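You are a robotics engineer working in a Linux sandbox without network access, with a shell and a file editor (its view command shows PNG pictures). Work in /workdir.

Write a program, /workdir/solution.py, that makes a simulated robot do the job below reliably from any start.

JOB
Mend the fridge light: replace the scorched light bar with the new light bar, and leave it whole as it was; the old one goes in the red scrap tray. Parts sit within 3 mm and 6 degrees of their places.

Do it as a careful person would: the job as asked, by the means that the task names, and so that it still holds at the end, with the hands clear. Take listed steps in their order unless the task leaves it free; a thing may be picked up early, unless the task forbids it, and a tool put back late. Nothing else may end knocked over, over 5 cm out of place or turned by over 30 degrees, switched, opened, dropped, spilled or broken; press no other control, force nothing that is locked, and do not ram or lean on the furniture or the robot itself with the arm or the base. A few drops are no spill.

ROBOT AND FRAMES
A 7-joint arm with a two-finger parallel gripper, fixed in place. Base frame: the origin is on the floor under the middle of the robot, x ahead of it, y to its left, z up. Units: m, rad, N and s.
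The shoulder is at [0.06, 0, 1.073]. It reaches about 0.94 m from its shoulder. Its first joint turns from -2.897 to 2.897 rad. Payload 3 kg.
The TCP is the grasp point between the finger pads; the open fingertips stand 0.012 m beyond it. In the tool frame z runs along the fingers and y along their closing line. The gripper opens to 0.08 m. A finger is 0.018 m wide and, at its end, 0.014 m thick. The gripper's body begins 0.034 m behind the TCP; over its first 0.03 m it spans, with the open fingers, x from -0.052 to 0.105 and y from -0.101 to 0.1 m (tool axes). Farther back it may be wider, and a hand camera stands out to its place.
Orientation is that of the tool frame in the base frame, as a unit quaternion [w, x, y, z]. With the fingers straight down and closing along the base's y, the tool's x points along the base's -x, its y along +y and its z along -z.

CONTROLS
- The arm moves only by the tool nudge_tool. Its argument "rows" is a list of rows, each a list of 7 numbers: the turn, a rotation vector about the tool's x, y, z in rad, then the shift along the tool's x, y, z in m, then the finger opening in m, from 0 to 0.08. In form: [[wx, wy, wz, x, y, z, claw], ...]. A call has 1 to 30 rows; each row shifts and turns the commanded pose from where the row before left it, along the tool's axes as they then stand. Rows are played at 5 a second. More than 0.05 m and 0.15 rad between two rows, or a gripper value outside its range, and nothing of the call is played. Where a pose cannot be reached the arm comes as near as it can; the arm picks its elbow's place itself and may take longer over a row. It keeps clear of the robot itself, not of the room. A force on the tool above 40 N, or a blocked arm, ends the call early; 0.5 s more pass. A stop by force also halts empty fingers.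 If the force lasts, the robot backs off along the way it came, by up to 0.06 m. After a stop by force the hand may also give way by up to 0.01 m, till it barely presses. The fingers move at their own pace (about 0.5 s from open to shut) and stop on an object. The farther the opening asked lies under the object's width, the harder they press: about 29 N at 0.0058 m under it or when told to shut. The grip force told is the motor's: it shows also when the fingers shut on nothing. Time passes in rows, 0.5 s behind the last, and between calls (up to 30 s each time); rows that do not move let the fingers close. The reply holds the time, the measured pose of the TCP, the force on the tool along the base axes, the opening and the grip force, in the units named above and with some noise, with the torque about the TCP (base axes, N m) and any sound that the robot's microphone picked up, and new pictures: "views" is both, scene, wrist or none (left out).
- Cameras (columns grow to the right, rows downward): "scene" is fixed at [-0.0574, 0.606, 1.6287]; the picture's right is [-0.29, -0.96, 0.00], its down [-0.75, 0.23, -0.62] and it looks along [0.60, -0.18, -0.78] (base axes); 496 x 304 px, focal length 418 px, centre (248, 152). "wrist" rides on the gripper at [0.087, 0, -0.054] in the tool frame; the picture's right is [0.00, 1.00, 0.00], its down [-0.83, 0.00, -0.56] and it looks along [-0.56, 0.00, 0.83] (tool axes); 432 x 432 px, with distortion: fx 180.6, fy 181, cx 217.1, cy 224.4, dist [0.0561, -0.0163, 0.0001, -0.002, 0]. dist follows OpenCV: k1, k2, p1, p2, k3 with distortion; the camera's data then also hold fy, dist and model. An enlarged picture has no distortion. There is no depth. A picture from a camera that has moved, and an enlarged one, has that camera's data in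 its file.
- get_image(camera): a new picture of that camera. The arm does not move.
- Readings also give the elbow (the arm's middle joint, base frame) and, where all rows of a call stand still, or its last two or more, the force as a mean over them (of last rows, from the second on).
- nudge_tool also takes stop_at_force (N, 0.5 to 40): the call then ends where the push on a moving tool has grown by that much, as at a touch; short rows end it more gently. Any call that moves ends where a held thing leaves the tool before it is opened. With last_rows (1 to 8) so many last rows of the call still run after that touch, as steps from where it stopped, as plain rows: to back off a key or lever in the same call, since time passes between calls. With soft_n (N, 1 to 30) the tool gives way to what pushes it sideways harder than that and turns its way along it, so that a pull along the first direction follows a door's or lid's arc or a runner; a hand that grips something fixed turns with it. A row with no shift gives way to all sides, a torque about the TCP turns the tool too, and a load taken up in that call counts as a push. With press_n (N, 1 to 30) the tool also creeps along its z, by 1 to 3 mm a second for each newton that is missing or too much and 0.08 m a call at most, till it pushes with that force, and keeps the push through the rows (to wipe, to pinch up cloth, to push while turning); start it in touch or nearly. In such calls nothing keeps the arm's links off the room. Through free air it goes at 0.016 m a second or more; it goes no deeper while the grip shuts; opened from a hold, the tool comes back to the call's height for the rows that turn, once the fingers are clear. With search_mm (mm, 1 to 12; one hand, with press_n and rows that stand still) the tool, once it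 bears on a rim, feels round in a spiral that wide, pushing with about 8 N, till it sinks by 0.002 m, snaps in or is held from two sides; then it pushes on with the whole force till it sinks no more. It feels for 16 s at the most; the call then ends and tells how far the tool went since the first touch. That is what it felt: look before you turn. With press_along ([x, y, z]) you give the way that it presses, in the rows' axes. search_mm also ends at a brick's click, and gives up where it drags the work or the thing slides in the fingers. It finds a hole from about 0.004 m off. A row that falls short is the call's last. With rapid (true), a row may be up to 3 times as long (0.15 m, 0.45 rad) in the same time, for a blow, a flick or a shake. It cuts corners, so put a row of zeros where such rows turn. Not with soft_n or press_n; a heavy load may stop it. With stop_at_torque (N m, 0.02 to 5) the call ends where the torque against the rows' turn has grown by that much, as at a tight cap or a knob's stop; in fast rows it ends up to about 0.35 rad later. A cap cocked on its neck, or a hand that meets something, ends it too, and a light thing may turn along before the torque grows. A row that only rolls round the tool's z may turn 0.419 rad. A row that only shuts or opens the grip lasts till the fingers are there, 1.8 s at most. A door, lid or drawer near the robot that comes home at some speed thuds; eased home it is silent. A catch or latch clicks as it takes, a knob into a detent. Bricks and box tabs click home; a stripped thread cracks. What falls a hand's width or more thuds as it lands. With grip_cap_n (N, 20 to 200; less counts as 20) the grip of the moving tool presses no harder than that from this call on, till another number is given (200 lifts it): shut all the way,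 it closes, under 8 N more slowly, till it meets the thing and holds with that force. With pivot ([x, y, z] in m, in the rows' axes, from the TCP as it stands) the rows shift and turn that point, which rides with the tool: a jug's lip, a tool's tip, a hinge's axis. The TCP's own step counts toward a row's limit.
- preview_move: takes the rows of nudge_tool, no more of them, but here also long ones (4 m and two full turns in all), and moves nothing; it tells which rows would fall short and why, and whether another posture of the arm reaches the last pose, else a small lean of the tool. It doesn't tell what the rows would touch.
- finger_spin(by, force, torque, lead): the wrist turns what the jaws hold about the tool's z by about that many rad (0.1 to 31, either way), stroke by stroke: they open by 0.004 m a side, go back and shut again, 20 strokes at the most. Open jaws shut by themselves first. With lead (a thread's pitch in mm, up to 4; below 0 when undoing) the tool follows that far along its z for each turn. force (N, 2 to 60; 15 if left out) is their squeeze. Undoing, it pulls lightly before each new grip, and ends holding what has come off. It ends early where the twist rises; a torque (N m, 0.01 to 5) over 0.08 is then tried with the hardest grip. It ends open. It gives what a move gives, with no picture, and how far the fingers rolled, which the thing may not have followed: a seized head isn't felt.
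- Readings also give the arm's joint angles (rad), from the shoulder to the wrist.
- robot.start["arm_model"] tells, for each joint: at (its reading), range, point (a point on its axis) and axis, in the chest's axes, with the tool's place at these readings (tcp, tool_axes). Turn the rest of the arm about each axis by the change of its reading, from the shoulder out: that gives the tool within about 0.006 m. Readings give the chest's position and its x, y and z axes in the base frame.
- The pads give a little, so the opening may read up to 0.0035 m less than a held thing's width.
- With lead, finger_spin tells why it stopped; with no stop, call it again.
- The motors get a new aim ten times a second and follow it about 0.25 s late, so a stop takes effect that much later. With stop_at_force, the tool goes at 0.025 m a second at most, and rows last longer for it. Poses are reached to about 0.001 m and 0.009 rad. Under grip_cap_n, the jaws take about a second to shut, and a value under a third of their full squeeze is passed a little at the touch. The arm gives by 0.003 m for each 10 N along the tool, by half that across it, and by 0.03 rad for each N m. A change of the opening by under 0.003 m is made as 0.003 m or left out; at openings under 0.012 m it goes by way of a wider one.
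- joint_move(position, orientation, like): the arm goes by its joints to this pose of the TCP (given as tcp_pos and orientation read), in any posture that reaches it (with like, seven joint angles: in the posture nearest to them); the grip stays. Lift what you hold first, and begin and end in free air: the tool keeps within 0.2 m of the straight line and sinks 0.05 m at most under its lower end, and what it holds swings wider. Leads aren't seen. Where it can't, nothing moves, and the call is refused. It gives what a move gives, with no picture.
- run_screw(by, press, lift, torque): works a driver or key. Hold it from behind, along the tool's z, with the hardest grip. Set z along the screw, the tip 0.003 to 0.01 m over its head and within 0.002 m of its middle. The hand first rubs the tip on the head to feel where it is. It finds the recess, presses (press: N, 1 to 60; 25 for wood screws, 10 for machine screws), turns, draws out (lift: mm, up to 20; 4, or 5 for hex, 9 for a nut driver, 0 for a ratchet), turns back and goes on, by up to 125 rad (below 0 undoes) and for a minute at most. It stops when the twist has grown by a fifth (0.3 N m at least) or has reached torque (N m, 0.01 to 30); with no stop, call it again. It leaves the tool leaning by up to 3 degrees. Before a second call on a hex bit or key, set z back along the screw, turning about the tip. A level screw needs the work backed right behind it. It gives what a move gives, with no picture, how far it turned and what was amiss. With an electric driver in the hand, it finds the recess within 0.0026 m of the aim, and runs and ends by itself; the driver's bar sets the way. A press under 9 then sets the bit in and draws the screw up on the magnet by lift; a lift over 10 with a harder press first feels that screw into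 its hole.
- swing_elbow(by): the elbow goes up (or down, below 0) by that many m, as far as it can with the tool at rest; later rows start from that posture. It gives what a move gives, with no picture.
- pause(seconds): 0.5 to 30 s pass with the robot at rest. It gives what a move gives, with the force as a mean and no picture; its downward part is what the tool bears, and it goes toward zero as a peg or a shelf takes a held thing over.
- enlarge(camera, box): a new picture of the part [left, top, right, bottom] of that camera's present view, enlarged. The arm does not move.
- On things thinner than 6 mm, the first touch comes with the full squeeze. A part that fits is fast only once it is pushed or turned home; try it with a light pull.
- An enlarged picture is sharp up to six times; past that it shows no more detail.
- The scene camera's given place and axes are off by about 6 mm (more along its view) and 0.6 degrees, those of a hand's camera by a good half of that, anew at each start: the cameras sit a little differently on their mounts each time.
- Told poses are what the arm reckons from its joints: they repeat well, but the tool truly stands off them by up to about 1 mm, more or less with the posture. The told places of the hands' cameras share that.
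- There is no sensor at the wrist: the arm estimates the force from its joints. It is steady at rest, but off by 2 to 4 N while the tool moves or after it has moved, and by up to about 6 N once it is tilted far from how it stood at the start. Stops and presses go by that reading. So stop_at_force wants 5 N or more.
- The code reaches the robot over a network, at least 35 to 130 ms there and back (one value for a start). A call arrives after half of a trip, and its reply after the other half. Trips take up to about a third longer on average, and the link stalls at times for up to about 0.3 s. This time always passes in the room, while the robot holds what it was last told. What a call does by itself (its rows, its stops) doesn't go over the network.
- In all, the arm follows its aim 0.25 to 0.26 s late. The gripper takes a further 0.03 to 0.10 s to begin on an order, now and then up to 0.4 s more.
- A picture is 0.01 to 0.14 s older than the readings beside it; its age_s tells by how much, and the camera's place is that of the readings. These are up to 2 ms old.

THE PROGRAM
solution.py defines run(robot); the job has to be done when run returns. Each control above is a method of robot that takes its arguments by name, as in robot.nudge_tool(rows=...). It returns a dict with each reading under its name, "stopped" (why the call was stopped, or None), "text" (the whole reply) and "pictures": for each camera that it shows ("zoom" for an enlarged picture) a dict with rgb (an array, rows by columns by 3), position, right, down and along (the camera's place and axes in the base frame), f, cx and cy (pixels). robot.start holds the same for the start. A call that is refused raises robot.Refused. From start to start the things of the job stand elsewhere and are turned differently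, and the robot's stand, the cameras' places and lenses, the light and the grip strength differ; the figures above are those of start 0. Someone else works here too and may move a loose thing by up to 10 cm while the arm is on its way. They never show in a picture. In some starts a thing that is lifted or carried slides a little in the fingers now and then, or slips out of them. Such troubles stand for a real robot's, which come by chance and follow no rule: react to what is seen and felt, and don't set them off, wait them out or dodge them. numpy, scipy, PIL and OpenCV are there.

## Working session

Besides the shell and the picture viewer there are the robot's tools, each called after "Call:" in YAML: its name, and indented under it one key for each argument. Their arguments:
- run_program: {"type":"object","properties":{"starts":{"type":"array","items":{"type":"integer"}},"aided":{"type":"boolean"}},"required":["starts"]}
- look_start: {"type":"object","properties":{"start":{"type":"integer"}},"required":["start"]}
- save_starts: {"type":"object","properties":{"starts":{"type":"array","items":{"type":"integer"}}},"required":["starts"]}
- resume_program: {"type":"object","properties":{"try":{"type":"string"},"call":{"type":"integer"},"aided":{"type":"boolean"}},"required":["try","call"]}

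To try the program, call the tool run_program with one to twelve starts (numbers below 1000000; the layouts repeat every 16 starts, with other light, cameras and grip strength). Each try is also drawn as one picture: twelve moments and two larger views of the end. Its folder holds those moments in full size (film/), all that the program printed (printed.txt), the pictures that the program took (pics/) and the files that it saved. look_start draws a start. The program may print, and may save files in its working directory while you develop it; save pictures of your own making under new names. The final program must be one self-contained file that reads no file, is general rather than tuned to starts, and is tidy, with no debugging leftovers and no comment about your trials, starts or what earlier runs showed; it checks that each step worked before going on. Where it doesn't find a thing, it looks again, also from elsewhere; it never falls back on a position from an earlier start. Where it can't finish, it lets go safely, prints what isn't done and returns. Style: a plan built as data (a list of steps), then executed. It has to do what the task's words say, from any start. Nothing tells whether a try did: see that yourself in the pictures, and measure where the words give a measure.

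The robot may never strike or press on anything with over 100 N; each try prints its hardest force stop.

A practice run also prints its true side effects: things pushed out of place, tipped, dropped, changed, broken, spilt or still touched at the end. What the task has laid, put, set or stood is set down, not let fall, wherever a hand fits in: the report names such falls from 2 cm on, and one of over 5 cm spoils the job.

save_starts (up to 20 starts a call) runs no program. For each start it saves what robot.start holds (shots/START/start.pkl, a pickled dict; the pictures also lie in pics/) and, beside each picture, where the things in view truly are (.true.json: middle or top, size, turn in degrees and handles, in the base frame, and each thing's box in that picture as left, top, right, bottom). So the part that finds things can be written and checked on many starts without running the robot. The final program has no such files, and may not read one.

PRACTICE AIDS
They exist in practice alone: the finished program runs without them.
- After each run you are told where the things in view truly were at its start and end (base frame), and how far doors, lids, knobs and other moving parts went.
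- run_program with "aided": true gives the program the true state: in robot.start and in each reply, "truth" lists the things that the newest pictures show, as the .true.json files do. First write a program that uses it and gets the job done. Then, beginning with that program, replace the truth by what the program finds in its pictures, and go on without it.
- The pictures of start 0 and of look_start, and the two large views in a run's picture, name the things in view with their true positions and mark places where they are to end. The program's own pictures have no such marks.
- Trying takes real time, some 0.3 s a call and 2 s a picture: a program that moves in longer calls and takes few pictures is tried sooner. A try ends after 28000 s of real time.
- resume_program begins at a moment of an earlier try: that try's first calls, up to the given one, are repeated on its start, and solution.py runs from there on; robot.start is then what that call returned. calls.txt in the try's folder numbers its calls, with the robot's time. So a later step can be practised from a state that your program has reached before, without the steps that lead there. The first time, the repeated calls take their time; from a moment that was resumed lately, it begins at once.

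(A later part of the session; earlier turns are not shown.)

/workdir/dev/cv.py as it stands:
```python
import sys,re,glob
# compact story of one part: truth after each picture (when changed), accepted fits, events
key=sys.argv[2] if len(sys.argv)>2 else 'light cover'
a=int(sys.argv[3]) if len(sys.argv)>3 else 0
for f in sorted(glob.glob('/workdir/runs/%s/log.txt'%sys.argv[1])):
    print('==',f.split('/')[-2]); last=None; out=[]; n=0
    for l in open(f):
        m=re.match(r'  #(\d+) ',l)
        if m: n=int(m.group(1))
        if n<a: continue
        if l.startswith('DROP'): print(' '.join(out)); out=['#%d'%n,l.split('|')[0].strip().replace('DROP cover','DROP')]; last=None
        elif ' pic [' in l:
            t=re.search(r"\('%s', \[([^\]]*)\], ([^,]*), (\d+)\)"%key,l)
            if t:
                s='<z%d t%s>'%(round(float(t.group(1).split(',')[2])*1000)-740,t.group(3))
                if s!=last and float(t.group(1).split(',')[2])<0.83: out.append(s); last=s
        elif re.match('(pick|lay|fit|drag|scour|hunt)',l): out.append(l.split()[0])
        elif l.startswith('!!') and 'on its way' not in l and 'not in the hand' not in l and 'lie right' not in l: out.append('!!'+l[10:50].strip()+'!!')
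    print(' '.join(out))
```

```bash
cd /workdir; sed -n 1,340p dev/src/e_job.py
```

```text
# ---------------------------------------------------------------- the job

@dataclass(eq=False)
class Thing:
    name: str
    kind: Kind
    seat: np.ndarray = None  # where it belongs, in the jig's frame
    pose: np.ndarray = None  # where it was last seen or left
    lost: bool = False       # known not to be there any more
    upset: bool = False      # it may have toppled, or be leaning on something
    sighting: View = None    # the view in which it was last found
    misfits: int = 0         # how often it would not go into its seat

    def solids(self):
        return [moved(self.pose, solid) for solid in self.kind.bulk]


# How far a fit may stray from its guess: along and about a thing's x, y and z.
LEVEL = (0.02, 0.02, 0.01, 0.002, 0.002, 0.2)
LYING = (0.02, 0.02, 0.0005, 0.002, 0.002, 0.2)
FIXED = (0.001, 0.001, 0.00001, 0.00001, 0.00001, 0.005)
SEATED = (0.002, 0.001, 0.00002, 0.0002, 0.0002, 0.01)
GRIPPED = (0.003, 0.00002, 0.003, 0.0002, 0.05, 0.0002)
ASKEW = (0.005, 0.001, 0.005, 0.05, 0.1, 0.05)
LEANING = (0.005, 0.005, 0.003, 0.1, 0.1, 0.1)


class Job:
    """Keeps track of where everything is, and carries out the plan's steps."""

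    USUAL_BENCH_HEIGHT = 0.74  # a first guess only: the jig is then measured and touched
    HOVER = 0.052              # how far over a grasp or a resting place the hand stops to look
    OVER_PINS = 0.078          # the height over the bench at which a part is clear of the jig
    NUDGES = [(0, 0), (0, 0), (0.001, 0), (0, 0), (-0.001, 0), (0, 0.001), (0, -0.001)]

    def __init__(self, robot):
        self.robot = robot
        self.arm = Arm(robot)
        self.eye = Eye(robot, self.arm)
        self.jig, self.tray = Thing("jig", COVERED_JIG), Thing("scrap tray", TRAY)
        self.leaflet = Thing("leaflet", LEAFLET)
        self.parts = {name: Thing(name, kind, pose(at)) for name, (kind, at) in SEATS.items()}
        self.bench = self.USUAL_BENCH_HEIGHT
        self.chart = None   # the bench from above
        self.held = None    # the part in the hand
        self.grip = None    # its pose in the tool's frame
        self.sure = False   # whether that pose has been borne out by a picture
        self.off_centre = 0.0  # how far to one side the camera shows a part between the fingers
        self.met = {}       # where the hand first met each of the light's parts
        self.blocked = []   # resting places that turned out not to be free

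    # ---- room to move

    def others(self, *but):
        things = [self.jig, self.tray, self.leaflet, *self.parts.values()]
        return [t for t in things if not (t.pose is None or t.lost or t in (self.held, *but))]

    def gap(self, points, things):
        """The least distance from the points to these things; below zero inside one."""
        gaps = [1.0]
        for thing in things:
            local = moved(inv(thing.pose), points)
            gaps += [(local @ planes[:, :3].T + planes[:, 3]).max(1).min()
                     for planes in thing.kind.bounds]
        return min(gaps)

    def clearance(self, poses, opening, loaded=False):
        """The least room that the hand, with what it holds if loaded, has at these poses."""
        load = [moved(self.grip, self.held.kind.skin)] if loaded and self.held else []
        bulky, points = np.vstack([HAND_BODY, *load]), np.vstack([hand_points(opening), *load])
        return min(min(moved(T, bulky)[:, 2].min() for T in poses) - self.bench,
                   self.gap(np.vstack([moved(T, points) for T in poses]), self.others()))

    def usable(self, T, opening, margin, spare=0.0):
        """Whether the hand can come straight down to this pose."""
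        way = [raised(T, height) for height in (0, self.HOVER / 2, self.HOVER)]
        return (all(self.arm.reaches(at, spare) for at in way)
                and self.clearance(way, opening) > margin)

    def travel(self, goal, opening=None):
        """Go up, across and down to a pose, by the lowest way that is clear."""
        arm = self.arm
        arm.claw = arm.claw if opening is None else opening
        width = max(arm.width, arm.claw)
        margin = min(0.014, self.clearance([arm.aim, goal], width, loaded=True) - 0.001)
        for path in arm.routes(goal):
            way = arm.waypoints(path, step=0.015)
            if (all(arm.reaches(T, -0.004, -0.1) for T in way)
                    and self.clearance(way, width, loaded=True) > margin):
                return arm.glide(*path, goal, step=0.02 if self.held else 0.04)
        raise Setback("there is no clear way for the hand")

    # ---- finding things

    def stations(self, target):
        """Poses from which to look over the bench round a point, the best first."""
        distance, bearing = self.arm.polar(target)
        for inward, swing, height in ((0.1, 0, 0.36), (0, 0.25, 0.3), (0, -0.25, 0.3),
                                      (0.2, 0, 0.33), (0.1, 0.7, 0.38), (0.1, -0.7, 0.38)):
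            radius, angle = np.clip(distance - inward, 0.42, 0.7), bearing + swing
            x, y = self.arm.shoulder[:2] + radius * np.array([np.cos(angle), np.sin(angle)])
            upright = pose((x, y, self.bench + height), (0, 0, angle + np.pi))
            yield upright @ pose(turn=(0, 0.22, 0)) @ DOWN

    def screens(self, thing):
        """The solids that may hide parts of a thing."""
        solids = [solid for other in self.others(thing) for solid in other.solids()]
        if self.held and self.held is not thing:
            solids.append(moved(self.arm.at @ self.grip, self.held.kind.box))
        return solids

    def measure(self, thing, views, guesses, slack, reach, enough=0.5):
        """Update a thing's pose if it shows near a guess and, if in doubt, which way up it is."""
        in_doubt = thing.upset and thing.kind in thing.kind.postures and slack is not SEATED
        upright, best = thing.kind.postures[0], enough
        for kind in thing.kind.postures if in_doubt else [thing.kind]:
            starts = [guess @ pose(turn=(0, 0, 2 * np.pi * k / kind.headings))
                      for guess in guesses for k in range(kind.headings)]
            found, support = fit_pose(views, kind, starts, slack, reach, self.screens(thing))
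            in_jig = slack is LYING and self.gap(moved(found, kind.skin), [self.jig]) < -0.005
            if support > best and not in_jig:
                if in_doubt and upright in TELLERS:
                    kind, found = TELLERS[upright](views[-1], kind, found)
                thing.kind, thing.pose, thing.lost, best = kind, found, False, support + 0.02
            if best > (0.99 if upright is CLIP else 0.62):
                break
        return best > enough

    def search(self, thing, view, target):
        """Take a close look at each place where a view's colours suggest that a thing may be."""
        kind, others = thing.kind, self.others(thing)
        level = kind.sketch[0][1][0, 2]
        chart = Chart(view, (*target[:2], self.bench + level), 0.55)
        for score, x, y, heading in chart.matches(
                kind.sketch, [0] if kind is CLIP else np.arange(0, np.pi, 0.1), 8):
            guess = pose((x, y, self.bench), (0, 0, heading))
            if kind is CLIP:  # it lies on the first thing that the line of sight meets
                sight = np.linspace(shift_of(view.camera) - (0, 0, level), shift_of(guess), 150)
                solid = [t for t in self.others(self.leaflet) if t.kind not in CLIP.postures]
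                guess = pose(next((p for p in sight if self.gap([p], solid) < 0), sight[-1]))
            if (score > 0.04 and self.gap([moved(guess, (0, 0, level))], others) > 0
                    and all(norm(shift_of(t.pose - guess)) > 0.012 for t in others)):
                thing.sighting = self.eye.shoot(moved(guess, np.vstack(kind.bulk)))
                shifts = grid((0, 0.12, -0.12), (0, 0.2, -0.2), [0])[:1 if kind is CLIP else 9]
                guesses = [guess @ pose(shift * kind.size) for shift in shifts]
                slack = LEVEL if thing is self.jig else LYING
                if self.measure(thing, [thing.sighting], guesses, slack, 0.012):
                    return True
        return False

    def gauge(self, clip):
        """Tell how high a clip lies by where, along the line it was sighted on, it shows from here."""
        towards = shift_of(clip.sighting.camera - clip.pose)
        guesses = [pose(towards * rise / towards[2]) @ clip.pose
                   for rise in sorted(span(-0.03, 0.04, 0.01), key=abs)]
        views = clip.sighting, self.eye.shoot(np.vstack([moved(T, CLIP.box) for T in guesses]))
        found, _ = fit_pose(views, clip.kind, guesses, LEVEL, 0.004, self.screens(clip))
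        if abs(found[2, 3] - clip.pose[2, 3]) > 0.004:
            clip.pose = found

    def rummage(self, part, views):
        """Look for a long part that may have fallen onto something, round where it was lost."""
        middle = levelled(part.pose)
        middle[2, 3] = self.bench + 0.035
        views.append(self.eye.shoot(moved(middle, block(0.36, 0.16, -0.035, 0.05))))
        if len(views) < 2:
            return False
        guesses = [self.jig.pose @ part.seat, *scour(views[-2:], part.kind, middle)]
        return self.measure(part, views[-2:], guesses, LEANING, 0.004, enough=0.55)

    def spot_leaflet(self, view):
        """Find the leaflet, which faces the robot from behind the work, so as to keep off it."""
        middle = moved(view.tool, (-0.1, 0, 0.4))
        chart = Chart(view, (*middle[:2], self.bench), 0.6, cell=0.005)
        turns = self.arm.polar(middle)[1] - np.pi / 2 + np.arange(-1.2, 1.2, 0.05)
        (score, x, y, heading), = chart.matches(LEAFLET.sketch, turns, 1)
        if score > (0.5 if self.leaflet.pose is None else 0.72):
            guess = pose((x, y, self.bench), (0, 0, heading))
            self.leaflet.pose = fit_pose([view], LEAFLET, [guess], LYING, 0.02)[0]

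    def hunt(self, things, target):
        """Look for things from one station after another till they are found."""
        views = []
        for station in self.stations(target):
            try:
                self.travel(station, None if self.held else WIDE_OPEN)
            except Setback:
                if self.held:
                    self.check_grip()
                continue
            view = self.eye.shoot()
            self.spot_leaflet(view)
            if self.chart is None and self.jig not in things:
                self.chart = Chart(view, (*target[:2], self.bench), 0.55)
            things = [thing for thing in things if not (
                self.search(thing, view, target)
                or thing.upset and thing.kind is not CLIP and self.rummage(thing, views))]
            if not things:
                return
        raise Stuck("could not find the " + " and the ".join(thing.name for thing in things))

    def workplace(self):
        """The middle of the bench's part within reach, as the scene camera shows it."""
        picture = self.robot.start["pictures"]["scene"]
        view = View(picture, white_balance(picture["rgb"]))
        chart = Chart(view, (*self.arm.shoulder[:2], self.bench), 0.8, cell=0.01)
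        rows, columns = np.nonzero(chart.likeness("bench", unseen=0) > 0.5)
        points = chart.origin + chart.cell * np.c_[columns, rows, 0 * rows]
        points = points[norm((points - self.arm.shoulder)[:, :2], axis=1) < 0.8]
        return points.mean(0) if len(points) else shift_of(self.arm.at)

    def over_jig(self, turn=0.0, back=0.0):
        return self.jig.pose @ pose((0, 0, 0.125), (0, 0, turn)) @ pose((-back, 0, 0)) @ DOWN

    def place_jig(self, found):
        """Take this for the jig's pose, with the light as it is at the start."""
        self.jig.pose, self.bench = self.arm.easier(levelled(found) @ DOWN) @ DOWN, found[2, 3]
        for part in self.parts.values():
            if part.kind is not NEW_BAR:
                part.pose = self.jig.pose @ part.seat

    def calibrate(self):
        """Fix the camera's mounting and the jig's pose by three views and a touch on the cover."""
        arm, outline = self.arm, moved(self.jig.pose, COVERED_JIG.shape.corners)
        views = [self.eye.shoot(outline)]
        for turns in ((-1.5, -1.1, -0.7), (1.5, 1.1, 0.7), (0,)):
            poses = [self.over_jig(turn, back * bool(turn)) for back in (0.04, 0) for turn in turns]
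            poses = [T for T in poses if arm.reaches(T) and self.clearance([T], WIDE_OPEN) > 0.01]
            if poses:
                self.travel(poses[0], WIDE_OPEN)
                views.append(self.eye.shoot(outline))
        if not poses:
            raise Stuck("the light is out of reach")
        cover = self.parts["cover"]
        top = cover.seat[2, 3] + COVER.size[2] + FINGERTIP
        arm.claw = 0.02
        touched = (arm.feel_towards(self.jig.pose @ pose((0, 0, top + 0.008)) @ DOWN, step=0.005)
                   or arm.feel_towards(self.jig.pose @ pose((0, 0, top - 0.015)) @ DOWN))
        jig = raised(self.jig.pose, arm.at[2, 3] - top - self.bench)
        arm.claw = WIDE_OPEN
        arm.follow(self.over_jig())
        if not touched:
            raise Setback("the cover is not where it shows")

        def sight(view):
            return view, view.screens([]), lambda x: (
                inv(view.camera @ pose(x[:3], x[3:6])) @ jig @ pose((*x[6:8], 0), (0, 0, x[8])))
        sights, slack = list(map(sight, views)), [0.003] * 3 + [0.005] * 3 + [0.01, 0.01, 0.03]
        x, support = max((fit_edges(sights, COVERED_JIG.shape, slack, reach)
                          for reach in (0.012, 0.02, 0.03)), key=lambda fit: fit[1])
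        if support < 0.5:
            raise Setback("the jig does not show clearly")
        self.eye.correction = pose(x[:3], x[3:6])
        self.jig.kind = JIG
        self.place_jig(jig @ pose((*x[6:8], 0), (0, 0, x[8])))

    def find_light(self):
        self.hunt([self.jig], self.workplace())
        self.place_jig(self.jig.pose)
        self.calibrate()

    def survey(self):
        self.hunt([self.tray, self.parts["new bar"]], moved(self.jig.pose, (0.1, -0.02, 0)))

    def seated(self, thing):
        """Whether a thing is in its seat, or on the way there down its pins."""
        if thing.seat is None:
            return False
        off = inv(self.jig.pose @ thing.seat) @ thing.pose
        return (norm(off[:2, 3]) < 0.003 and abs(off[2, 3]) < 0.003 and not thing.kind.righted
                and norm(turn_of(off)[:2 if thing.kind.round else 3]) < 0.04)

    def sunk(self, thing):
        """Whether a thing is a clip that has fallen into the slot of the seated reflector."""
        over_slot = (abs((inv(self.jig.pose) @ thing.pose)[:2, 3]) < (0.04, 0.009)).all()
        return thing.kind in CLIP.postures and over_slot and self.seated(self.parts["reflector"])

    def flat(self, thing):
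        """Whether a thing lies flat on the bench or in the tray."""
        return thing.pose[2, 3] < self.bench + 0.007 and thing.pose[2, 2] > np.cos(0.04)

    def glance(self, thing):
        """Look for a thing where it should be, from where the hand is."""
        if self.seated(thing):
            view = self.eye.shoot(np.vstack([moved(self.jig.pose, JIG.bulk[0]), *thing.solids()]))
            self.measure(self.jig, [view], [self.jig.pose], FIXED, 0.001)
            slack, reach = SEATED, 0.002
        else:
            view = self.eye.shoot(moved(thing.pose, thing.kind.box))
            slack, reach = LYING if self.flat(thing) else LEANING, 0.006
        thing.lost = not self.measure(thing, [view], [thing.pose], slack, reach)
        return not thing.lost

    def find(self, thing):
        """Bring the hand over a thing and measure it there; hunt for it if it has gone."""
        for looks in range(3):
            hunted, last = thing.lost, shift_of(thing.pose)
            if hunted:
                thing.kind, thing.upset = thing.kind.postures[0], thing is not self.tray
                self.hunt([thing], last)
                if looks and norm(shift_of(thing.pose) - last) < 0.003:
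                    return  # it is still there, and only shows badly from close by
            if thing is self.tray:
                self.travel(raised(self.tray_spot() @ inv(self.grip), 0.07))
            elif self.seated(thing) or self.sunk(thing):
                self.travel(self.over_jig(), WIDE_OPEN)
            else:
                grasp, opening = self.grasp_for(thing)
                self.travel(raised(grasp, self.HOVER), opening)
            if hunted and thing.kind in CLIP.postures:
                self.gauge(thing)
            if self.glance(thing):
                return
        raise Setback(f"the {thing.name} does not show clearly")

    def lies(self, part, goal):
        """Whether a part, as last measured, is where this goal wants it."""
        if goal == "seat":
            return self.seated(part)
        corners = moved(inv(self.tray.pose), moved(part.pose, part.kind.box))
        in_tray = (abs(corners) < (0.09, 0.055, 0.03)).all()
        return in_tray if goal == "tray" else self.flat(part) and not part.kind.righted

    # ---- choosing grasps and resting places

    def grasp_for(self, part):
        """The plainest reachable and free tool pose to take a part with, and the opening.

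        A toppled part is taken at a slant, so that the hand can then turn it far the other way.
        """
        kind = part.kind
        if self.seated(part):
            at = pose(shift_of(part.pose), (0, 0, heading_of(self.jig.pose)))
            return raised(at, kind.grip_z) @ DOWN, kind.opening
        turns = np.arange(12) * np.pi / 6 if kind.round else [0, np.pi]
        if kind.righted and not kind.righted.righted:  # it has to be turned the one way
            turns = [0, np.pi / 2] if kind is LYING_CLIP else [0]
        sides = sorted(itertools.product(turns, (0, np.pi) if kind.righted else [0]), key=lambda side: (
            -np.cos(heading_of(part.pose) + sum(side) - heading_of(self.jig.pose))))
```

```bash
cd /workdir; sed -n 341,680p dev/src/e_job.py
```

```text
        most = max(0.004, (kind.size[0] / 2 - 0.016) * (not kind.righted))
        options = grid(span(-most, most, max(most / 4, 0.004)), np.linspace(-0.8, 0.8, 17),
                       (0, 0.12, -0.12), (0, 0.17, -0.17, 0.33, -0.33) if most > 0.01 else [0],
                       (0, -0.008, 0.012), (0, 0.003, 0.0055), range(len(sides)))
        best = (0, SLANT * bool(kind.righted), 0, 0, 0, 0, 0)
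        costs = (abs(options - best) / (min(0.03, most / 2), 0.12, 0.06, 0.12, 0.02, 0.002, 50)).sum(1)
        if kind is LYING_CLIP:  # taken by its ends it can only be shifted
            costs += 20 * np.array(sides)[options[:, -1].astype(int), 0]
        for margin in (0.005, 0.002, 0):
            for along, pitch, roll, skew, wider, higher, side in options[costs.argsort()]:
                opening, (turn, flip) = min(kind.opening + wider, WIDE_OPEN), sides[int(side)]
                grasp = (part.pose @ pose(turn=(0, 0, turn))
                         @ pose((kind.grip_x + along, 0, kind.grip_z + higher), (0, 0, skew))
                         @ pose(turn=(roll, 0, 0)) @ tool_over(pitch, flip))
                lowest = moved(grasp, np.vstack(fingers(opening)))[:, 2].min() - self.bench
                grasp = raised(grasp, max(0, 0.0015 - lowest))
                if self.usable(grasp, opening, margin, spare=0.004):
                    return grasp, opening
        raise Crowded(f"the {part.name} cannot be reached")

    def resting(self):
        """The held part's pose over a level spot, turned as far towards upright as the hand can."""
        kind, hand, wanted = self.held.kind, inv(self.grip), np.eye(4)
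        if kind.righted:  # on the first of two turns either end may go up: the one that is held
            way = np.sign(moved(hand, (0, 0, -0.05))[0]) if kind.righted.righted else 1
            wanted = pose(turn=(0, -way * np.pi / 2, 0))
        fingers_way = (wanted @ hand)[:3, 2]
        axis, slant = np.cross(fingers_way, (0, 0, -1)), np.arccos(np.clip(-fingers_way[2], -1, 1))
        underside = np.vstack([kind.shape.corners if kind in CLIP.postures else kind.box,
                               moved(hand, np.vstack(fingers(kind.opening)))])
        for angle in span(0, slant, 0.03):
            lean = pose(turn=angle * axis / max(norm(axis), 1e-9)) @ wanted
            middle, lowest = moved(lean, kind.box).mean(0), moved(lean, underside)[:, 2].min()
            lean = pose((*-middle[:2], -lowest)) @ lean
            if moved(lean @ hand, HAND_BODY)[:, 2].min() > 0.005:
                break
        return lean

    def settled(self, kind, T):
        """The pose in which a part ends up on the bench if it is let go at this one."""
        x, y, _ = (T @ kind.lie @ inv((kind.righted or kind).lie))[:3, 0]
        return pose((*moved(T, kind.box).mean(0)[:2], self.bench), (0, 0, np.arctan2(y, x)))

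    def free_spot(self):
        """Bare bench for the held part: near the jig, far from the edge, out of later steps' way."""
        kind, lean = self.held.kind, self.resting()
        after = kind.righted or kind
        room, inland = self.chart.room()
        needed = [moved(self.tray.pose @ pose((0, 0, 0.02)) @ tool_over(0, flip), hand_points(0.04))
                  for flip in (0, np.pi)]
        bar = self.parts["new bar"]
        if bar in self.others() and not self.seated(bar):
            with suppress(Crowded):
                grasp, opening = self.grasp_for(bar)
                needed.append(moved(grasp, hand_points(opening)))
        offsets = grid(np.arange(-0.45, 0.6, 0.0125), np.arange(-0.35, 0.35, 0.0125), [0])
        shelter = np.minimum(inland[self.chart.cells(moved(self.jig.pose, offsets))], 0.22)
        own_side = shift_of(self.held.seat) * (2, 2, 0)
        slews = np.array([0, 0.7, -0.7] if kind.righted else [0])
        costs = (norm(offsets - own_side, axis=1) - 1.8 * shelter)[:, None] + 0.2 * abs(slews)
        for margin, border in ((0.009, 0.04), (0.009, 0.025), (0.004, 0.015)):
            for index, slew in zip(*np.unravel_index(costs.argsort(axis=None), costs.shape)):
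                spot = self.jig.pose @ pose(offsets[index])
                if kind.righted:  # the hand can lean farthest across the arm
                    bearing = self.arm.polar(shift_of(spot))[1]
                    spot = pose(shift_of(spot), (0, 0, bearing + np.pi / 2 + slews[slew]))
                skin = moved(spot, after.skin)
                if not (room[self.chart.cells(skin)].min() > border
                        and all(norm(shift_of(spot - bad)) > 0.06 for bad in self.blocked)
                        and self.usable(raised(spot, after.grip_z) @ DOWN, after.opening, margin, 0.02)
                        and self.gap(skin, self.others()) > min(border, 0.03)
                        and self.gap(np.vstack(needed), [Thing("", after, pose=spot)]) > 0.004):
                    continue
                for turned in (spot @ lean, spot @ pose(turn=(0, 0, np.pi)) @ lean):
                    hold = self.settled(kind, turned) @ pose((after.grip_x, 0, after.grip_z + 0.003))
                    if self.usable(turned @ inv(self.grip), kind.opening, 0.003, 0.01) and (
                            not after.righted or any(
                                self.usable(hold @ tool_over(SLANT, flip), after.opening, 0.002, 0.02)
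                                for flip in (0, np.pi))):
                        return turned
        raise Stuck(f"there is no room to lay the {self.held.name} down")

    def tray_spot(self):
        """The most level pose on the tray's floor at which the hand can let the held bar go."""
        kind = self.held.kind
        options = grid((0, 0.012, -0.012), (0, 0.009, -0.009), (0, 0.15, -0.15),
                       np.linspace(-0.32, 0.32, 9), np.linspace(-0.32, 0.32, 9))
        costs = abs(options) @ (1 / 0.03, 1 / 0.02, 1 / 0.3, 1 / 0.08, 1 / 0.04)
        for x, y, skew, roll, pitch in options[costs.argsort()]:
            lean = pose(turn=(0, 0, skew)) @ pose(turn=(roll, 0, 0)) @ pose(turn=(0, pitch, 0))
            lowest = moved(lean, kind.box)[:, 2].min()
            spots = [self.tray.pose @ pose((x, y, TRAY_FLOOR[2] - lowest), (0, 0, turn)) @ lean
                     for turn in (0, np.pi)]
            for spot in sorted(spots, key=lambda T: -T[:3, 0] @ self.jig.pose[:3, 0]):
                if (self.usable(spot @ inv(self.grip), kind.opening - 0.004, 0.004, 0.006)
                        and self.gap(moved(spot, kind.skin), self.others()) > 0.003):
                    return spot
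        raise Stuck("the scrap tray cannot be reached")

    # ---- handling parts

    def check_grip(self):
        """Notice by the fingers' opening when the part is not, or no longer, between them."""
        part = self.held
        if abs(self.arm.width + 0.001 - part.kind.size[1]) > 0.0035:
            last, seat = self.arm.at @ self.grip, self.jig.pose @ part.seat
            part.lost, part.upset = norm((last - seat)[:2, 3]) > 0.01, True
            part.pose, self.held = last if part.lost else seat, None
            self.arm.set_fingers(part.kind.opening)
            raise Setback(f"the {part.name} is not in the hand")

    def inspect_grip(self):
        """Measure how the held part sits between the fingers, in which it may have slid."""
        self.check_grip()
        part, kind = self.held, self.held.kind
        view = self.eye.shoot(moved(self.arm.at @ self.grip, kind.box))
        expected, screens = view.tool @ self.grip, self.screens(part)
        slack = GRIPPED if self.off_centre else (GRIPPED[0], 0.0005, *GRIPPED[2:])
        near = [expected @ pose((x, 0, z)) for x, z in
                ((0, 0), (0.0012, 0), (-0.0012, 0), (0, 0.0012), (0, -0.0012))]
        found, support = fit_pose([view], kind, near, slack, 0.002, screens)
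        if support < 0.75:
            far = [expected @ pose((x, 0, z), (0, pitch, 0)) for x, z, pitch in
                   grid((0, 0.005, -0.005, 0.01, -0.01), (0, -0.005), (0, 0.12, -0.12))]
            other, better = fit_pose([view], kind, far, ASKEW, 0.004, screens)
            if better > support + 0.12:
                found, support = other, better
        self.sure = support > 0.55
        if self.sure:
            self.grip = inv(view.tool) @ found
            self.off_centre = self.off_centre or self.grip[1, 3]

    def pick(self, part):
        arm, kind = self.arm, part.kind
        grasp, opening = self.grasp_for(part)
        seated = self.seated(part)
        self.travel(raised(grasp, 0.03 if seated else self.HOVER), opening)
        if arm.feel_towards(grasp, step=0.005):
            blocked = arm.at[2, 3] - grasp[2, 3] > 0.003
            arm.follow(raised(arm.aim, self.HOVER if blocked else 0.001))
            if blocked:
                raise Setback(f"something is in the way of the {part.name}")
        arm.set_fingers(0.0, rows=5)
        grip = inv(arm.at) @ part.pose
        pitch, turn = np.arctan2(grip[0, 2], -grip[2, 2]), 0.0
        if kind.righted and not kind.round:
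            turn = np.round(np.arctan2(-grip[1, 0], -grip[1, 1]) / (np.pi / 2)) * np.pi / 2
        self.grip = (pose((grip[0, 3], self.off_centre, grip[2, 3]), (0, -pitch, 0))
                     @ DOWN @ pose(turn=(0, 0, turn)))
        self.held, self.sure = part, kind.round or abs(grip[1, 1]) > 0.997
        top = raised(grasp, self.OVER_PINS - part.seat[2, 3] if seated else self.HOVER)
        try:
            self.check_grip()
            if seated:
                self.met.setdefault(part.name, shift_of(arm.at @ self.grip))
                arm.follow(raised(grasp, 0.016), step=0.003)
        finally:
            arm.glide(top, step=0.015)
        self.check_grip()

    def fish(self, clip):
        """Slide a clip to the middle of the reflector's slot, and there take it by its top."""
        arm, rails = self.arm, clip.seat[2, 3] + FINGERTIP
        grasp = arm.easier(self.jig.pose @ pose((0, 0, rails), (0, 0, np.pi / 2)) @ DOWN)
        aside = self.jig.pose[:3, 0] * (inv(self.jig.pose) @ clip.pose)[0, 3]
        self.travel(raised(pose(aside) @ grasp, 0.025), 0.0)
        arm.feel_towards(pose(aside) @ grasp)
        arm.rub_towards(pose(-aside) @ arm.aim)
        arm.glide(raised(grasp, 0.025), step=0.01)
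        arm.set_fingers(0.045)
        arm.feel_towards(raised(grasp, -0.002))
        arm.set_fingers(0.0, rows=5)
        self.held, self.sure, clip.kind = clip, False, CLIP
        self.grip = pose((0, self.off_centre, FINGERTIP + 0.009)) @ DOWN
        arm.glide(raised(grasp, 0.035), step=0.005)
        self.check_grip()

    def let_go(self, opening, then):
        self.held.pose, self.held = self.arm.at @ self.grip, None
        self.arm.set_fingers(opening)
        self.arm.glide(raised(self.arm.aim, 0.04), step=0.02)
        self.arm.glide(then)

    def lay(self, spot, opening):
        """Lower the held part to a resting place until it is felt to bear, and let go."""
        arm, part = self.arm, self.held
        self.travel(raised(spot @ inv(self.grip), self.HOVER))
        if not part.kind.righted:
            self.inspect_grip()
        goal = spot @ inv(self.grip)
        if not arm.feel_towards(raised(goal, 0.005), step=0.005):
            arm.feel_towards(raised(goal, -0.008))
        self.check_grip()
        if arm.at[2, 3] - goal[2, 3] > 0.005:
            self.blocked.append(spot)
            arm.follow(raised(goal, self.HOVER))
            raise Setback(f"something lies where the {part.name} was to go")
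        self.let_go(opening, raised(goal, self.HOVER))
        part.pose, part.kind = self.settled(part.kind, part.pose), part.kind.righted or part.kind
        part.pose = raised(part.pose, TRAY_FLOOR[2] * self.lies(part, "tray"))

    def drag(self, part):
        """Draw a part that the fingers cannot get round to where they can, under their tips."""
        arm, kind, others = self.arm, part.kind, self.others(part)
        skin, inland = moved(part.pose, kind.skin), self.chart.room()[1]
        least = min(self.gap(skin, others), 0.003) - 0.001
        tops = [pose(moved(part.pose, (0, 0, kind.size[2])) + (0, 0, FINGERTIP + 0.005),
                     (0, 0, heading_of(part.pose) + k * np.pi / 2)) @ DOWN for k in range(4)]
        hands = [moved(levelled(part.pose) @ pose((x, 0, kind.grip_z)) @ DOWN,
                       hand_points(kind.opening)) for x in np.array([-0.35, 0, 0.35]) * kind.size[0]]
        ways = []
        for shift in grid(span(-0.09, 0.09, 0.015), span(-0.09, 0.09, 0.015), [0]):
            top = next((T for T in tops if shift.any() and self.usable(T, 0, 0.002)
                        and self.usable(pose(shift) @ T, 0, 0.002)), None)
            if (top is not None and inland[self.chart.cells(skin + shift)].min() > 0.03
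                    and all(self.gap(skin + t * shift, others) > least for t in span(0, 1, 0.2))):
                room = max(self.gap(hand + shift, others) for hand in hands)
                ways.append((min(room, 0.012) - 0.08 * norm(shift), top, shift))
        if not ways:
            raise Stuck(f"the {part.name} cannot be reached")
        _, top, shift = max(ways, key=lambda way: way[0])
        self.travel(raised(top, 0.02), 0.0)
        if arm.feel_towards(top, step=0.005) or arm.feel_towards(raised(top, -0.015)):
            arm.rub_towards(pose(shift) @ arm.aim)
        part.pose, part.lost = pose(shift) @ part.pose, True
        arm.glide(raised(arm.aim, self.HOVER), step=0.02)

    def seat_for_hand(self, part):
        """A part's seat, brought into line with where the hand met the two clips on their pins."""
        first, second = moved(inv(self.jig.pose), [self.met["first clip"], self.met["second clip"]])
        aside, skew = (first + second)[1] / 2, (first - second)[1] / (PINS[0] - PINS[1])
        return self.jig.pose @ pose((0, aside, 0), (0, 0, skew)) @ part.seat

    def fit(self):
        """Lower the held part into its seat, push it home if it is a push fit, and let go."""
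        arm, part = self.arm, self.held
        seat = self.seat_for_hand(part)
        above = raised(seat, self.OVER_PINS - part.seat[2, 3])
        self.travel(above @ inv(self.grip))
        self.inspect_grip()
        if not self.plainly_held():
            raise Setback(f"the {part.name} sits badly in the hand")
        goal = seat @ pose((*self.NUDGES[part.misfits % len(self.NUDGES)], 0)) @ inv(self.grip)
        entry = 0.003 if part.kind in (COVER, DIFFUSER) else PIN_TOP - part.seat[2, 3]

        def height():
            self.check_grip()
            return arm.at[2, 3] - goal[2, 3]

        arm.snapped = False
        if not (arm.feel_towards(raised(goal, entry + 0.004), step=0.005)
                or arm.feel_towards(raised(goal, 0.004), step=0.004)):
            arm.feel_towards(raised(goal, -0.006))
        bears = 0.0045 if part.kind.snaps else 0.0015
        if bears < height() < entry + 0.003:
            arm.feel_for_hole()
        if part.kind.snaps and height() < bears:
            arm.press()
        if not (arm.snapped if part.kind.snaps else height() < bears):
            part.misfits += 1
            if part.misfits % 3 == 0:  # have it laid down, looked over and taken afresh
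                self.sure, part.upset = False, True
            arm.glide(raised(arm.aim, 0.02), above @ inv(self.grip), step=0.01)
            raise Setback(f"the {part.name} does not go into its seat")
        self.let_go(part.kind.opening, self.over_jig())
        part.pose = self.jig.pose @ part.seat

    def plainly_held(self):
        """Whether the grip is good enough to fit the part with."""
        kind = self.held.kind
        x, _, z = shift_of(inv(self.grip))
        return (self.sure and not kind.righted and abs(x) < 0.003 + 0.13 * kind.size[0]
                and -0.0015 < z - kind.grip_z < 0.005
                and (abs(turn_of(self.grip @ DOWN)) < (0.02, 0.11, 0.02)).all())

    def move(self, name, goal):
        """Bring a part to the bench, the tray or its seat, and see that it lies there."""
        part = self.parts[name]
        if self.held:
            self.check_grip()
        else:
            try:
                self.find(part)
                if goal == "bench" and self.lies(part, goal):
                    return
                (self.fish if self.sunk(part) else self.pick)(part)
            except Crowded:
                if goal == "tray" and self.lies(part, goal):
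                    return
                self.drag(part)
                raise
        if goal == "seat" and self.plainly_held():
            self.fit()
        elif goal == "tray":
            self.find(self.tray)
            self.lay(self.tray_spot(), part.kind.opening - 0.004)
        else:
            self.lay(self.free_spot(), part.kind.opening)
        if part.kind.righted or not (self.glance(part) and self.lies(part, goal)):
            raise Setback(f"the {name} does not lie right")

    def carry_out(self, action, *arguments):
        """Do a step of the plan, taking it up again from where things stand after a setback."""
        for _ in range(ATTEMPTS - 1):
            with suppress(Setback):
                return getattr(self, action)(*arguments)
        return getattr(self, action)(*arguments)

    def withdraw(self):
        """Leave the hand empty and well above the bench."""
        arm = self.arm
        for _ in range(3):
            with suppress(Setback, Stuck):
                if self.held:
                    self.check_grip()
                    self.lay(self.free_spot(), self.held.kind.opening)
        with suppress(Setback):
            if self.held:
                start = arm.aim
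                arm.feel_towards(raised(start, self.bench - start[2, 3]), step=0.005)
                self.let_go(self.held.kind.opening, start)
        with suppress(Setback):
            if self.jig.pose is not None:
                self.travel(next(self.stations(shift_of(self.jig.pose))), WIDE_OPEN)


def run(robot):
    job = Job(robot)
    for number, (_, *step) in enumerate(PLAN):
        try:
            job.carry_out(*step)
        except (Setback, Stuck, robot.Refused) as trouble:
            print(f"Stopped: {trouble}.")
            print("Not done: " + "; ".join(step[0] for step in PLAN[number:]) + ".")
            break
    with suppress(robot.Refused):
        job.withdraw()
```

```bash
cd /workdir; cat dev/src/z_debug.py dev/src/x_drop.py dev/src/x_cover.py; tail -12 dev/src/x_run.py; cat dev/ed.py
```

```text
# ================================================================ DEV ONLY
import time as _time, pickle as _pickle, traceback as _tb, os as _os, sys as _sys
np.set_printoptions(precision=2, suppress=True, linewidth=220)
_D = dict(n=0, job=None, cmd=None, last=None, t0=_time.process_time(), pic=0)
def _log(*a):
    with open('log.txt', 'a') as f: print(*a, file=f)
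def _tw(T): return ' '.join('%.1f' % v for v in shift_of(T) * 1000) + ' | ' + ' '.join('%.0f' % v for v in turn_of(T) * 1000)
def _rel(T):
    j = _D['job']
    return T if j is None or j.jig.pose is None else inv(j.jig.pose) @ T
class _Robot:
    def __init__(s, r): s._r = r; s.start = r.start; s.Refused = r.Refused
    def __getattr__(s, name):
        def call(**kw):
            _D['n'] += 1
            r = getattr(s._r, name)(**kw)
            if r.get('truth'): _D['truth'] = r['truth']
            if 'heard' in r.get('text', '') and not _D.get('keys'): _D['keys'] = 1; _log('KEYS', list(r), r.get('heard'))
            if name == 'enlarge':
                _D['pic'] += 1
                _log('  #%d pic %s' % (_D['n'], kw['box']), *[(t['name'], t['centre'], t['yaw'], t['tilt']) for t in r.get('truth') or [] if t['name'] not in ('leaflet', 'red scrap tray')])
            elif 'tcp_pos' in r:
                known = ('t:','tcp_pos','orientation','force','wrist_torque','width','grip_force','joint','elbow','chest','pictures','truth','stopped in','stops so far','joints allow','mean force')
                w, x, y, z = r['orientation']; at = pose(r['tcp_pos'], Rotation.from_quat([x, y, z, w]).as_rotvec())
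                goal = _D['job'].arm.aim
                for row in kw.get('rows', []): goal = goal @ pose(row[3:6], row[:3])
                opts = {k: v for k, v in kw.items() if k not in ('rows', 'grip_cap_n')}
                _log('  #%d t%.1f n%d' % (_D['n'], r['t'], len(kw.get('rows', []))), opts or '', 'at', _tw(_rel(at) @ DOWN), ' err', _tw(inv(goal @ DOWN) @ at @ DOWN), ' F', r['force'], 'w%.1f/%.0f g%.0f q7 %.2f,%.2f,%.2f' % (r['width'] * 1000, kw['rows'][-1][6] * 1000 if 'rows' in kw else -1, r['grip_force'], *np.array(r['joint angles'])[[6,5,2]]), (r['stopped'] or '').replace('the force on the tool changed by as much as', 'touch')[:60 if 'changed by' in (r['stopped'] or '') else 240], [x for x in r['text'].split('\n') if not x.startswith(known)] or '')
            return r
        return call
def _draw(view, shape, Tcam, screens, name):
    im = np.clip(view.rgb, 0, 255).astype(np.uint8)[:, :, ::-1].copy()
    try:
        c = moved(Tcam, shape.corners)
        i, j, t, normal, tint = edge_samples(view, shape, c, screens)
        at = view.pixels(c[i] + t * (c[j] - c[i]))
        if len(i):
            off, found = nearest_edges(view, at, normal, tint, 2.0)
            for a, o, g in zip(at, off, found):
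                cv2.circle(im, tuple((a * 16).astype(int).tolist()), 12, (0, 255, 0) if g and abs(o) < 1.3 else (0, 0, 255) if g else (255, 0, 255), -1, cv2.LINE_AA, 4)
    except Exception as e: _log('draw', repr(e))
    _os.makedirs('fit', exist_ok=True)
    cv2.imwrite('fit/%s.jpg' % name, im, [cv2.IMWRITE_JPEG_QUALITY, 88])
_vi = View.__init__
def _v(self, picture, *a): _vi(self, picture, *a); self.raw = picture['rgb']
View.__init__ = _v
_fit_pose = fit_pose
def _kname(kind):
    own = [k for k, v in globals().items() if v is kind and k.isupper()]
    if own: return own[0]
    return _kname(kind.postures[0]) + {0: '_END', 1: '_SIDE', 2: '_BACK'}[int(abs(kind.lie[:3, 2]).argmax())]
def _vd(view): return dict(jpg=cv2.imencode('.png', view.raw)[1], gains=_D['job'].eye.gains, camera=view.camera, tool=view.tool, hand=view.hand, focal=view.focal, centre=view.centre)
def fit_pose(views, kind, guess, slack, reach, hidden_by=()):
    T, sup = _fit_pose(views, kind, guess, slack, reach, hidden_by); view = views[-1]
    name = _kname(kind); guess = np.reshape(guess, (-1, 4, 4))[0]
    _log('    fit %s sup %.2f  at %s  moved %s' % (name, sup, _tw(_rel(T)), _tw(inv(guess) @ T)))
    _D['k'] = _D.get('k', 0) + 1
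    tag = '%03d_%d_%s' % (_D['n'], _D['k'], name)
    _draw(view, kind.shape, inv(view.camera) @ T, view.screens(hidden_by), tag)
    _pickle.dump(dict(jpg=cv2.imencode('.png', view.raw)[1], n=_D['n'], name=name, gains=_D['job'].eye.gains, camera=view.camera, tool=view.tool, hand=view.hand, focal=view.focal, centre=view.centre, guess=guess, slack=slack, reach=reach, hidden=hidden_by, T=T, sup=sup, jig=_D['job'].jig.pose, more=[_vd(v) for v in views[:-1]], truth=_D.get('truth'), middle=_D.get('middle')), open('fit/%s.pk' % tag, 'wb'))
    return T, sup
_scour = scour
def scour(views, kind, middle):
    t = _time.process_time(); _D['middle'] = middle; r = _scour(views, kind, middle); _log('    scour %.1f s' % (_time.process_time() - t)); return r
_matches = Chart.matches
def _m(self, sketch, turns, count=4):
    r = _matches(self, sketch, turns, count); _log('    matches', sketch[0][0], np.array(r).round(3).tolist()); return r
Chart.matches = _m
def _wrap(cls, name):
    f = getattr(cls, name)
    def g(self, *a, **k):
        _log(name, *[getattr(x, 'name', x) for x in a if isinstance(x, (str, Thing))], '(cpu %.1f)' % (_time.process_time() - _D['t0']))
        try: r = f(self, *a, **k)
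        except (Setback, Stuck) as e:
            if not hasattr(e, 'told'): e.told = 1; _log('!!', type(e).__name__, e); _D.setdefault('ev', []).append(str(e))
            raise
        if name == 'calibrate': _log('   correction', _tw(self.eye.correction), 'jig', _tw(self.jig.pose))
        if name in ('inspect_grip', 'pick'): _log('   grip', _tw(inv(self.grip) @ DOWN))
        return r
    setattr(cls, name, g)
for _n in ('move', 'hunt', 'calibrate', 'pick', 'lay', 'fit', 'inspect_grip', 'withdraw', 'find', 'drag', 'fish'): _wrap(Job, _n)
_init = Job.__init__
def _i(self, robot): _init(self, robot); _D['job'] = self
Job.__init__ = _i
_run = run
def run(robot):
    try: _run(_Robot(robot))
    except Exception: _log(_tb.format_exc()); print(_tb.format_exc()[-600:])
    print('calls', _D['n'], 'pics', _D['pic'], _D.get('ev', ''))

# ---- simulated slips
_rng = np.random.default_rng(int(abs(hash(str(_time.time()))) % 1e9))
_P = dict(p=1.0, most=1, who=None)
_D['drops'] = {}
_pick0 = Job.pick
def _pick(self, part):
    _D['doom'] = None
    
    if _rng.random() < _P['p'] and _D['drops'].get(part.name, 0) < _P['most'] and (not _P['who'] or any(w in part.name for w in _P['who'].split())):
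        _D['doom'] = [int(_rng.choice([0, 0, 1, 2, 2, 3, 3, 4, 5])), part.pose[2, 3]]
    return _pick0(self, part)
Job.pick = _pick
_ga = _Robot.__getattr__
def _ga2(s, name):
    call = _ga(s, name)
    if name != 'nudge_tool': return call
    def f(**kw):
        j, doom = _D['job'], _D.get('doom')
        if not (j.held and doom) or set(kw) - {'rows', 'grip_cap_n'}: return call(**kw)
        T = j.arm.aim; rows = kw['rows']
        for k, row in enumerate(rows):
            T = T @ pose(row[3:6], row[:3])
            if (T @ j.grip)[2, 3] - doom[1] > 0.02 and any(abs(v) > 1e-4 for v in row[:6]):
                doom[0] -= 1
                if doom[0] < 0: break
        else: return call(**kw)
        _D['doom'] = None; _D['drops'][j.held.name] = _D['drops'].get(j.held.name, 0) + 1
        _log('DROP', j.held.name, _tw(_rel(T @ j.grip)))
        w = min(0.08, j.held.kind.size[1] + 0.012)
        rows = rows[:k] + [r[:6] + [w] for r in rows[k:k + 2]] + [[0] * 6 + [w]]
        call(**{**kw, 'rows': rows})
        r = dict(call(rows=[[0.0] * 7] * 3, grip_cap_n=40)); r['stopped'] = 'stopped in row 1: the held thing left the tool'
        return r
    return f
_Robot.__getattr__ = _ga2

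# ---- only the cover, again and again
PLAN[2:] = [("a", "move", "cover", "bench"), ("b", "move", "cover", "seat")] * 3
Job.seat_for_hand = lambda self, part: self.jig.pose @ part.seat
_co = Job.carry_out
def _co2(self, *a):
    _D['drops'].clear(); return _co(self, *a)
Job.carry_out = _co2
        return r
    return f
_Robot.__getattr__ = _ga2
_P.update(p=1, most=1, who='cover')

# ---- only the cover, again and again
PLAN[2:] = [("a", "move", "cover", "bench"), ("b", "move", "cover", "seat")] * 3
Job.seat_for_hand = lambda self, part: self.jig.pose @ part.seat
_co = Job.carry_out
def _co2(self, *a):
    _D['drops'].clear(); return _co(self, *a)
Job.carry_out = _co2
def sub(f, *pairs):
    p='/workdir/dev/src/'+f; s=open(p).read()
    for a,b in zip(pairs[::2],pairs[1::2]):
        assert s.count(a)==1, (f, s.count(a), a[:80])
        s=s.replace(a,b)
    open(p,'w').write(s)
def between(f, a, b, new):
    p='/workdir/dev/src/'+f; s=open(p).read()
    assert s.count(a)==1, (f, s.count(a), a)
    i=s.index(a); j=s.index(b,i+1) if b else len(s)
    open(p,'w').write(s[:i]+new+s[j:])
```

```bash
cd /workdir; python3 dev/cv.py "039_start105" 'light cover' | tail -30; echo; python3 dev/cv.py "039_start97" 'light cover' | tail -40
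```

```text
== 039_start105
hunt <z55 t0> hunt pick lay
#26 DROP -4.4 -39.1 78.4 hunt <z25 t90> pick lay <z77 t90> pick lay <z21 t0> hunt pick fit
#69 DROP 242.4 -105.9 78.0 hunt <z25 t90> pick lay <z77 t90> pick lay <z21 t0> hunt pick fit <z55 t0> pick lay
#127 DROP -10.8 -117.9 78.0 hunt <z21 t0> pick lay <z74 t7> <z21 t0> pick
#154 DROP -12.1 -137.1 38.9 hunt <z21 t0> pick fit <z55 t0> pick lay
#183 DROP -8.9 -98.4 78.1 hunt <z21 t0> pick lay
#197 DROP -12.5 -137.5 52.0 hunt <z25 t90> pick lay <z77 t90> hunt !!ould not find the cover!!

== 039_start97
hunt <z55 t0> hunt pick lay
#26 DROP -0.1 -39.4 78.7 hunt <z21 t180> pick lay <z77 t90> pick lay <z21 t0> pick fit
#63 DROP 183.0 -138.2 78.0 hunt <z21 t0> pick fit <z55 t0> pick lay
#92 DROP -0.4 -19.3 78.5 hunt <z56 t0> !!the cover cannot be reached!! drag hunt !!the cover cannot be reached!! drag hunt <z55 t0> !!the cover cannot be reached!! drag !!the cover cannot be reached!! drag hunt hunt !!the cover cannot be reached!! drag !!the cover cannot be reached!! drag hunt !!the cover cannot be reached!! drag !!the cover cannot be reached!! drag hunt !!the cover cannot be reached!! drag hunt !!the cover cannot be reached!! drag !!the cover cannot be reached!! drag hunt <z58 t2> !!the cover cannot be reached!! drag hunt !!the cover cannot be reached!! drag hunt <z58 t4> !!the cover cannot be reached!! drag
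```

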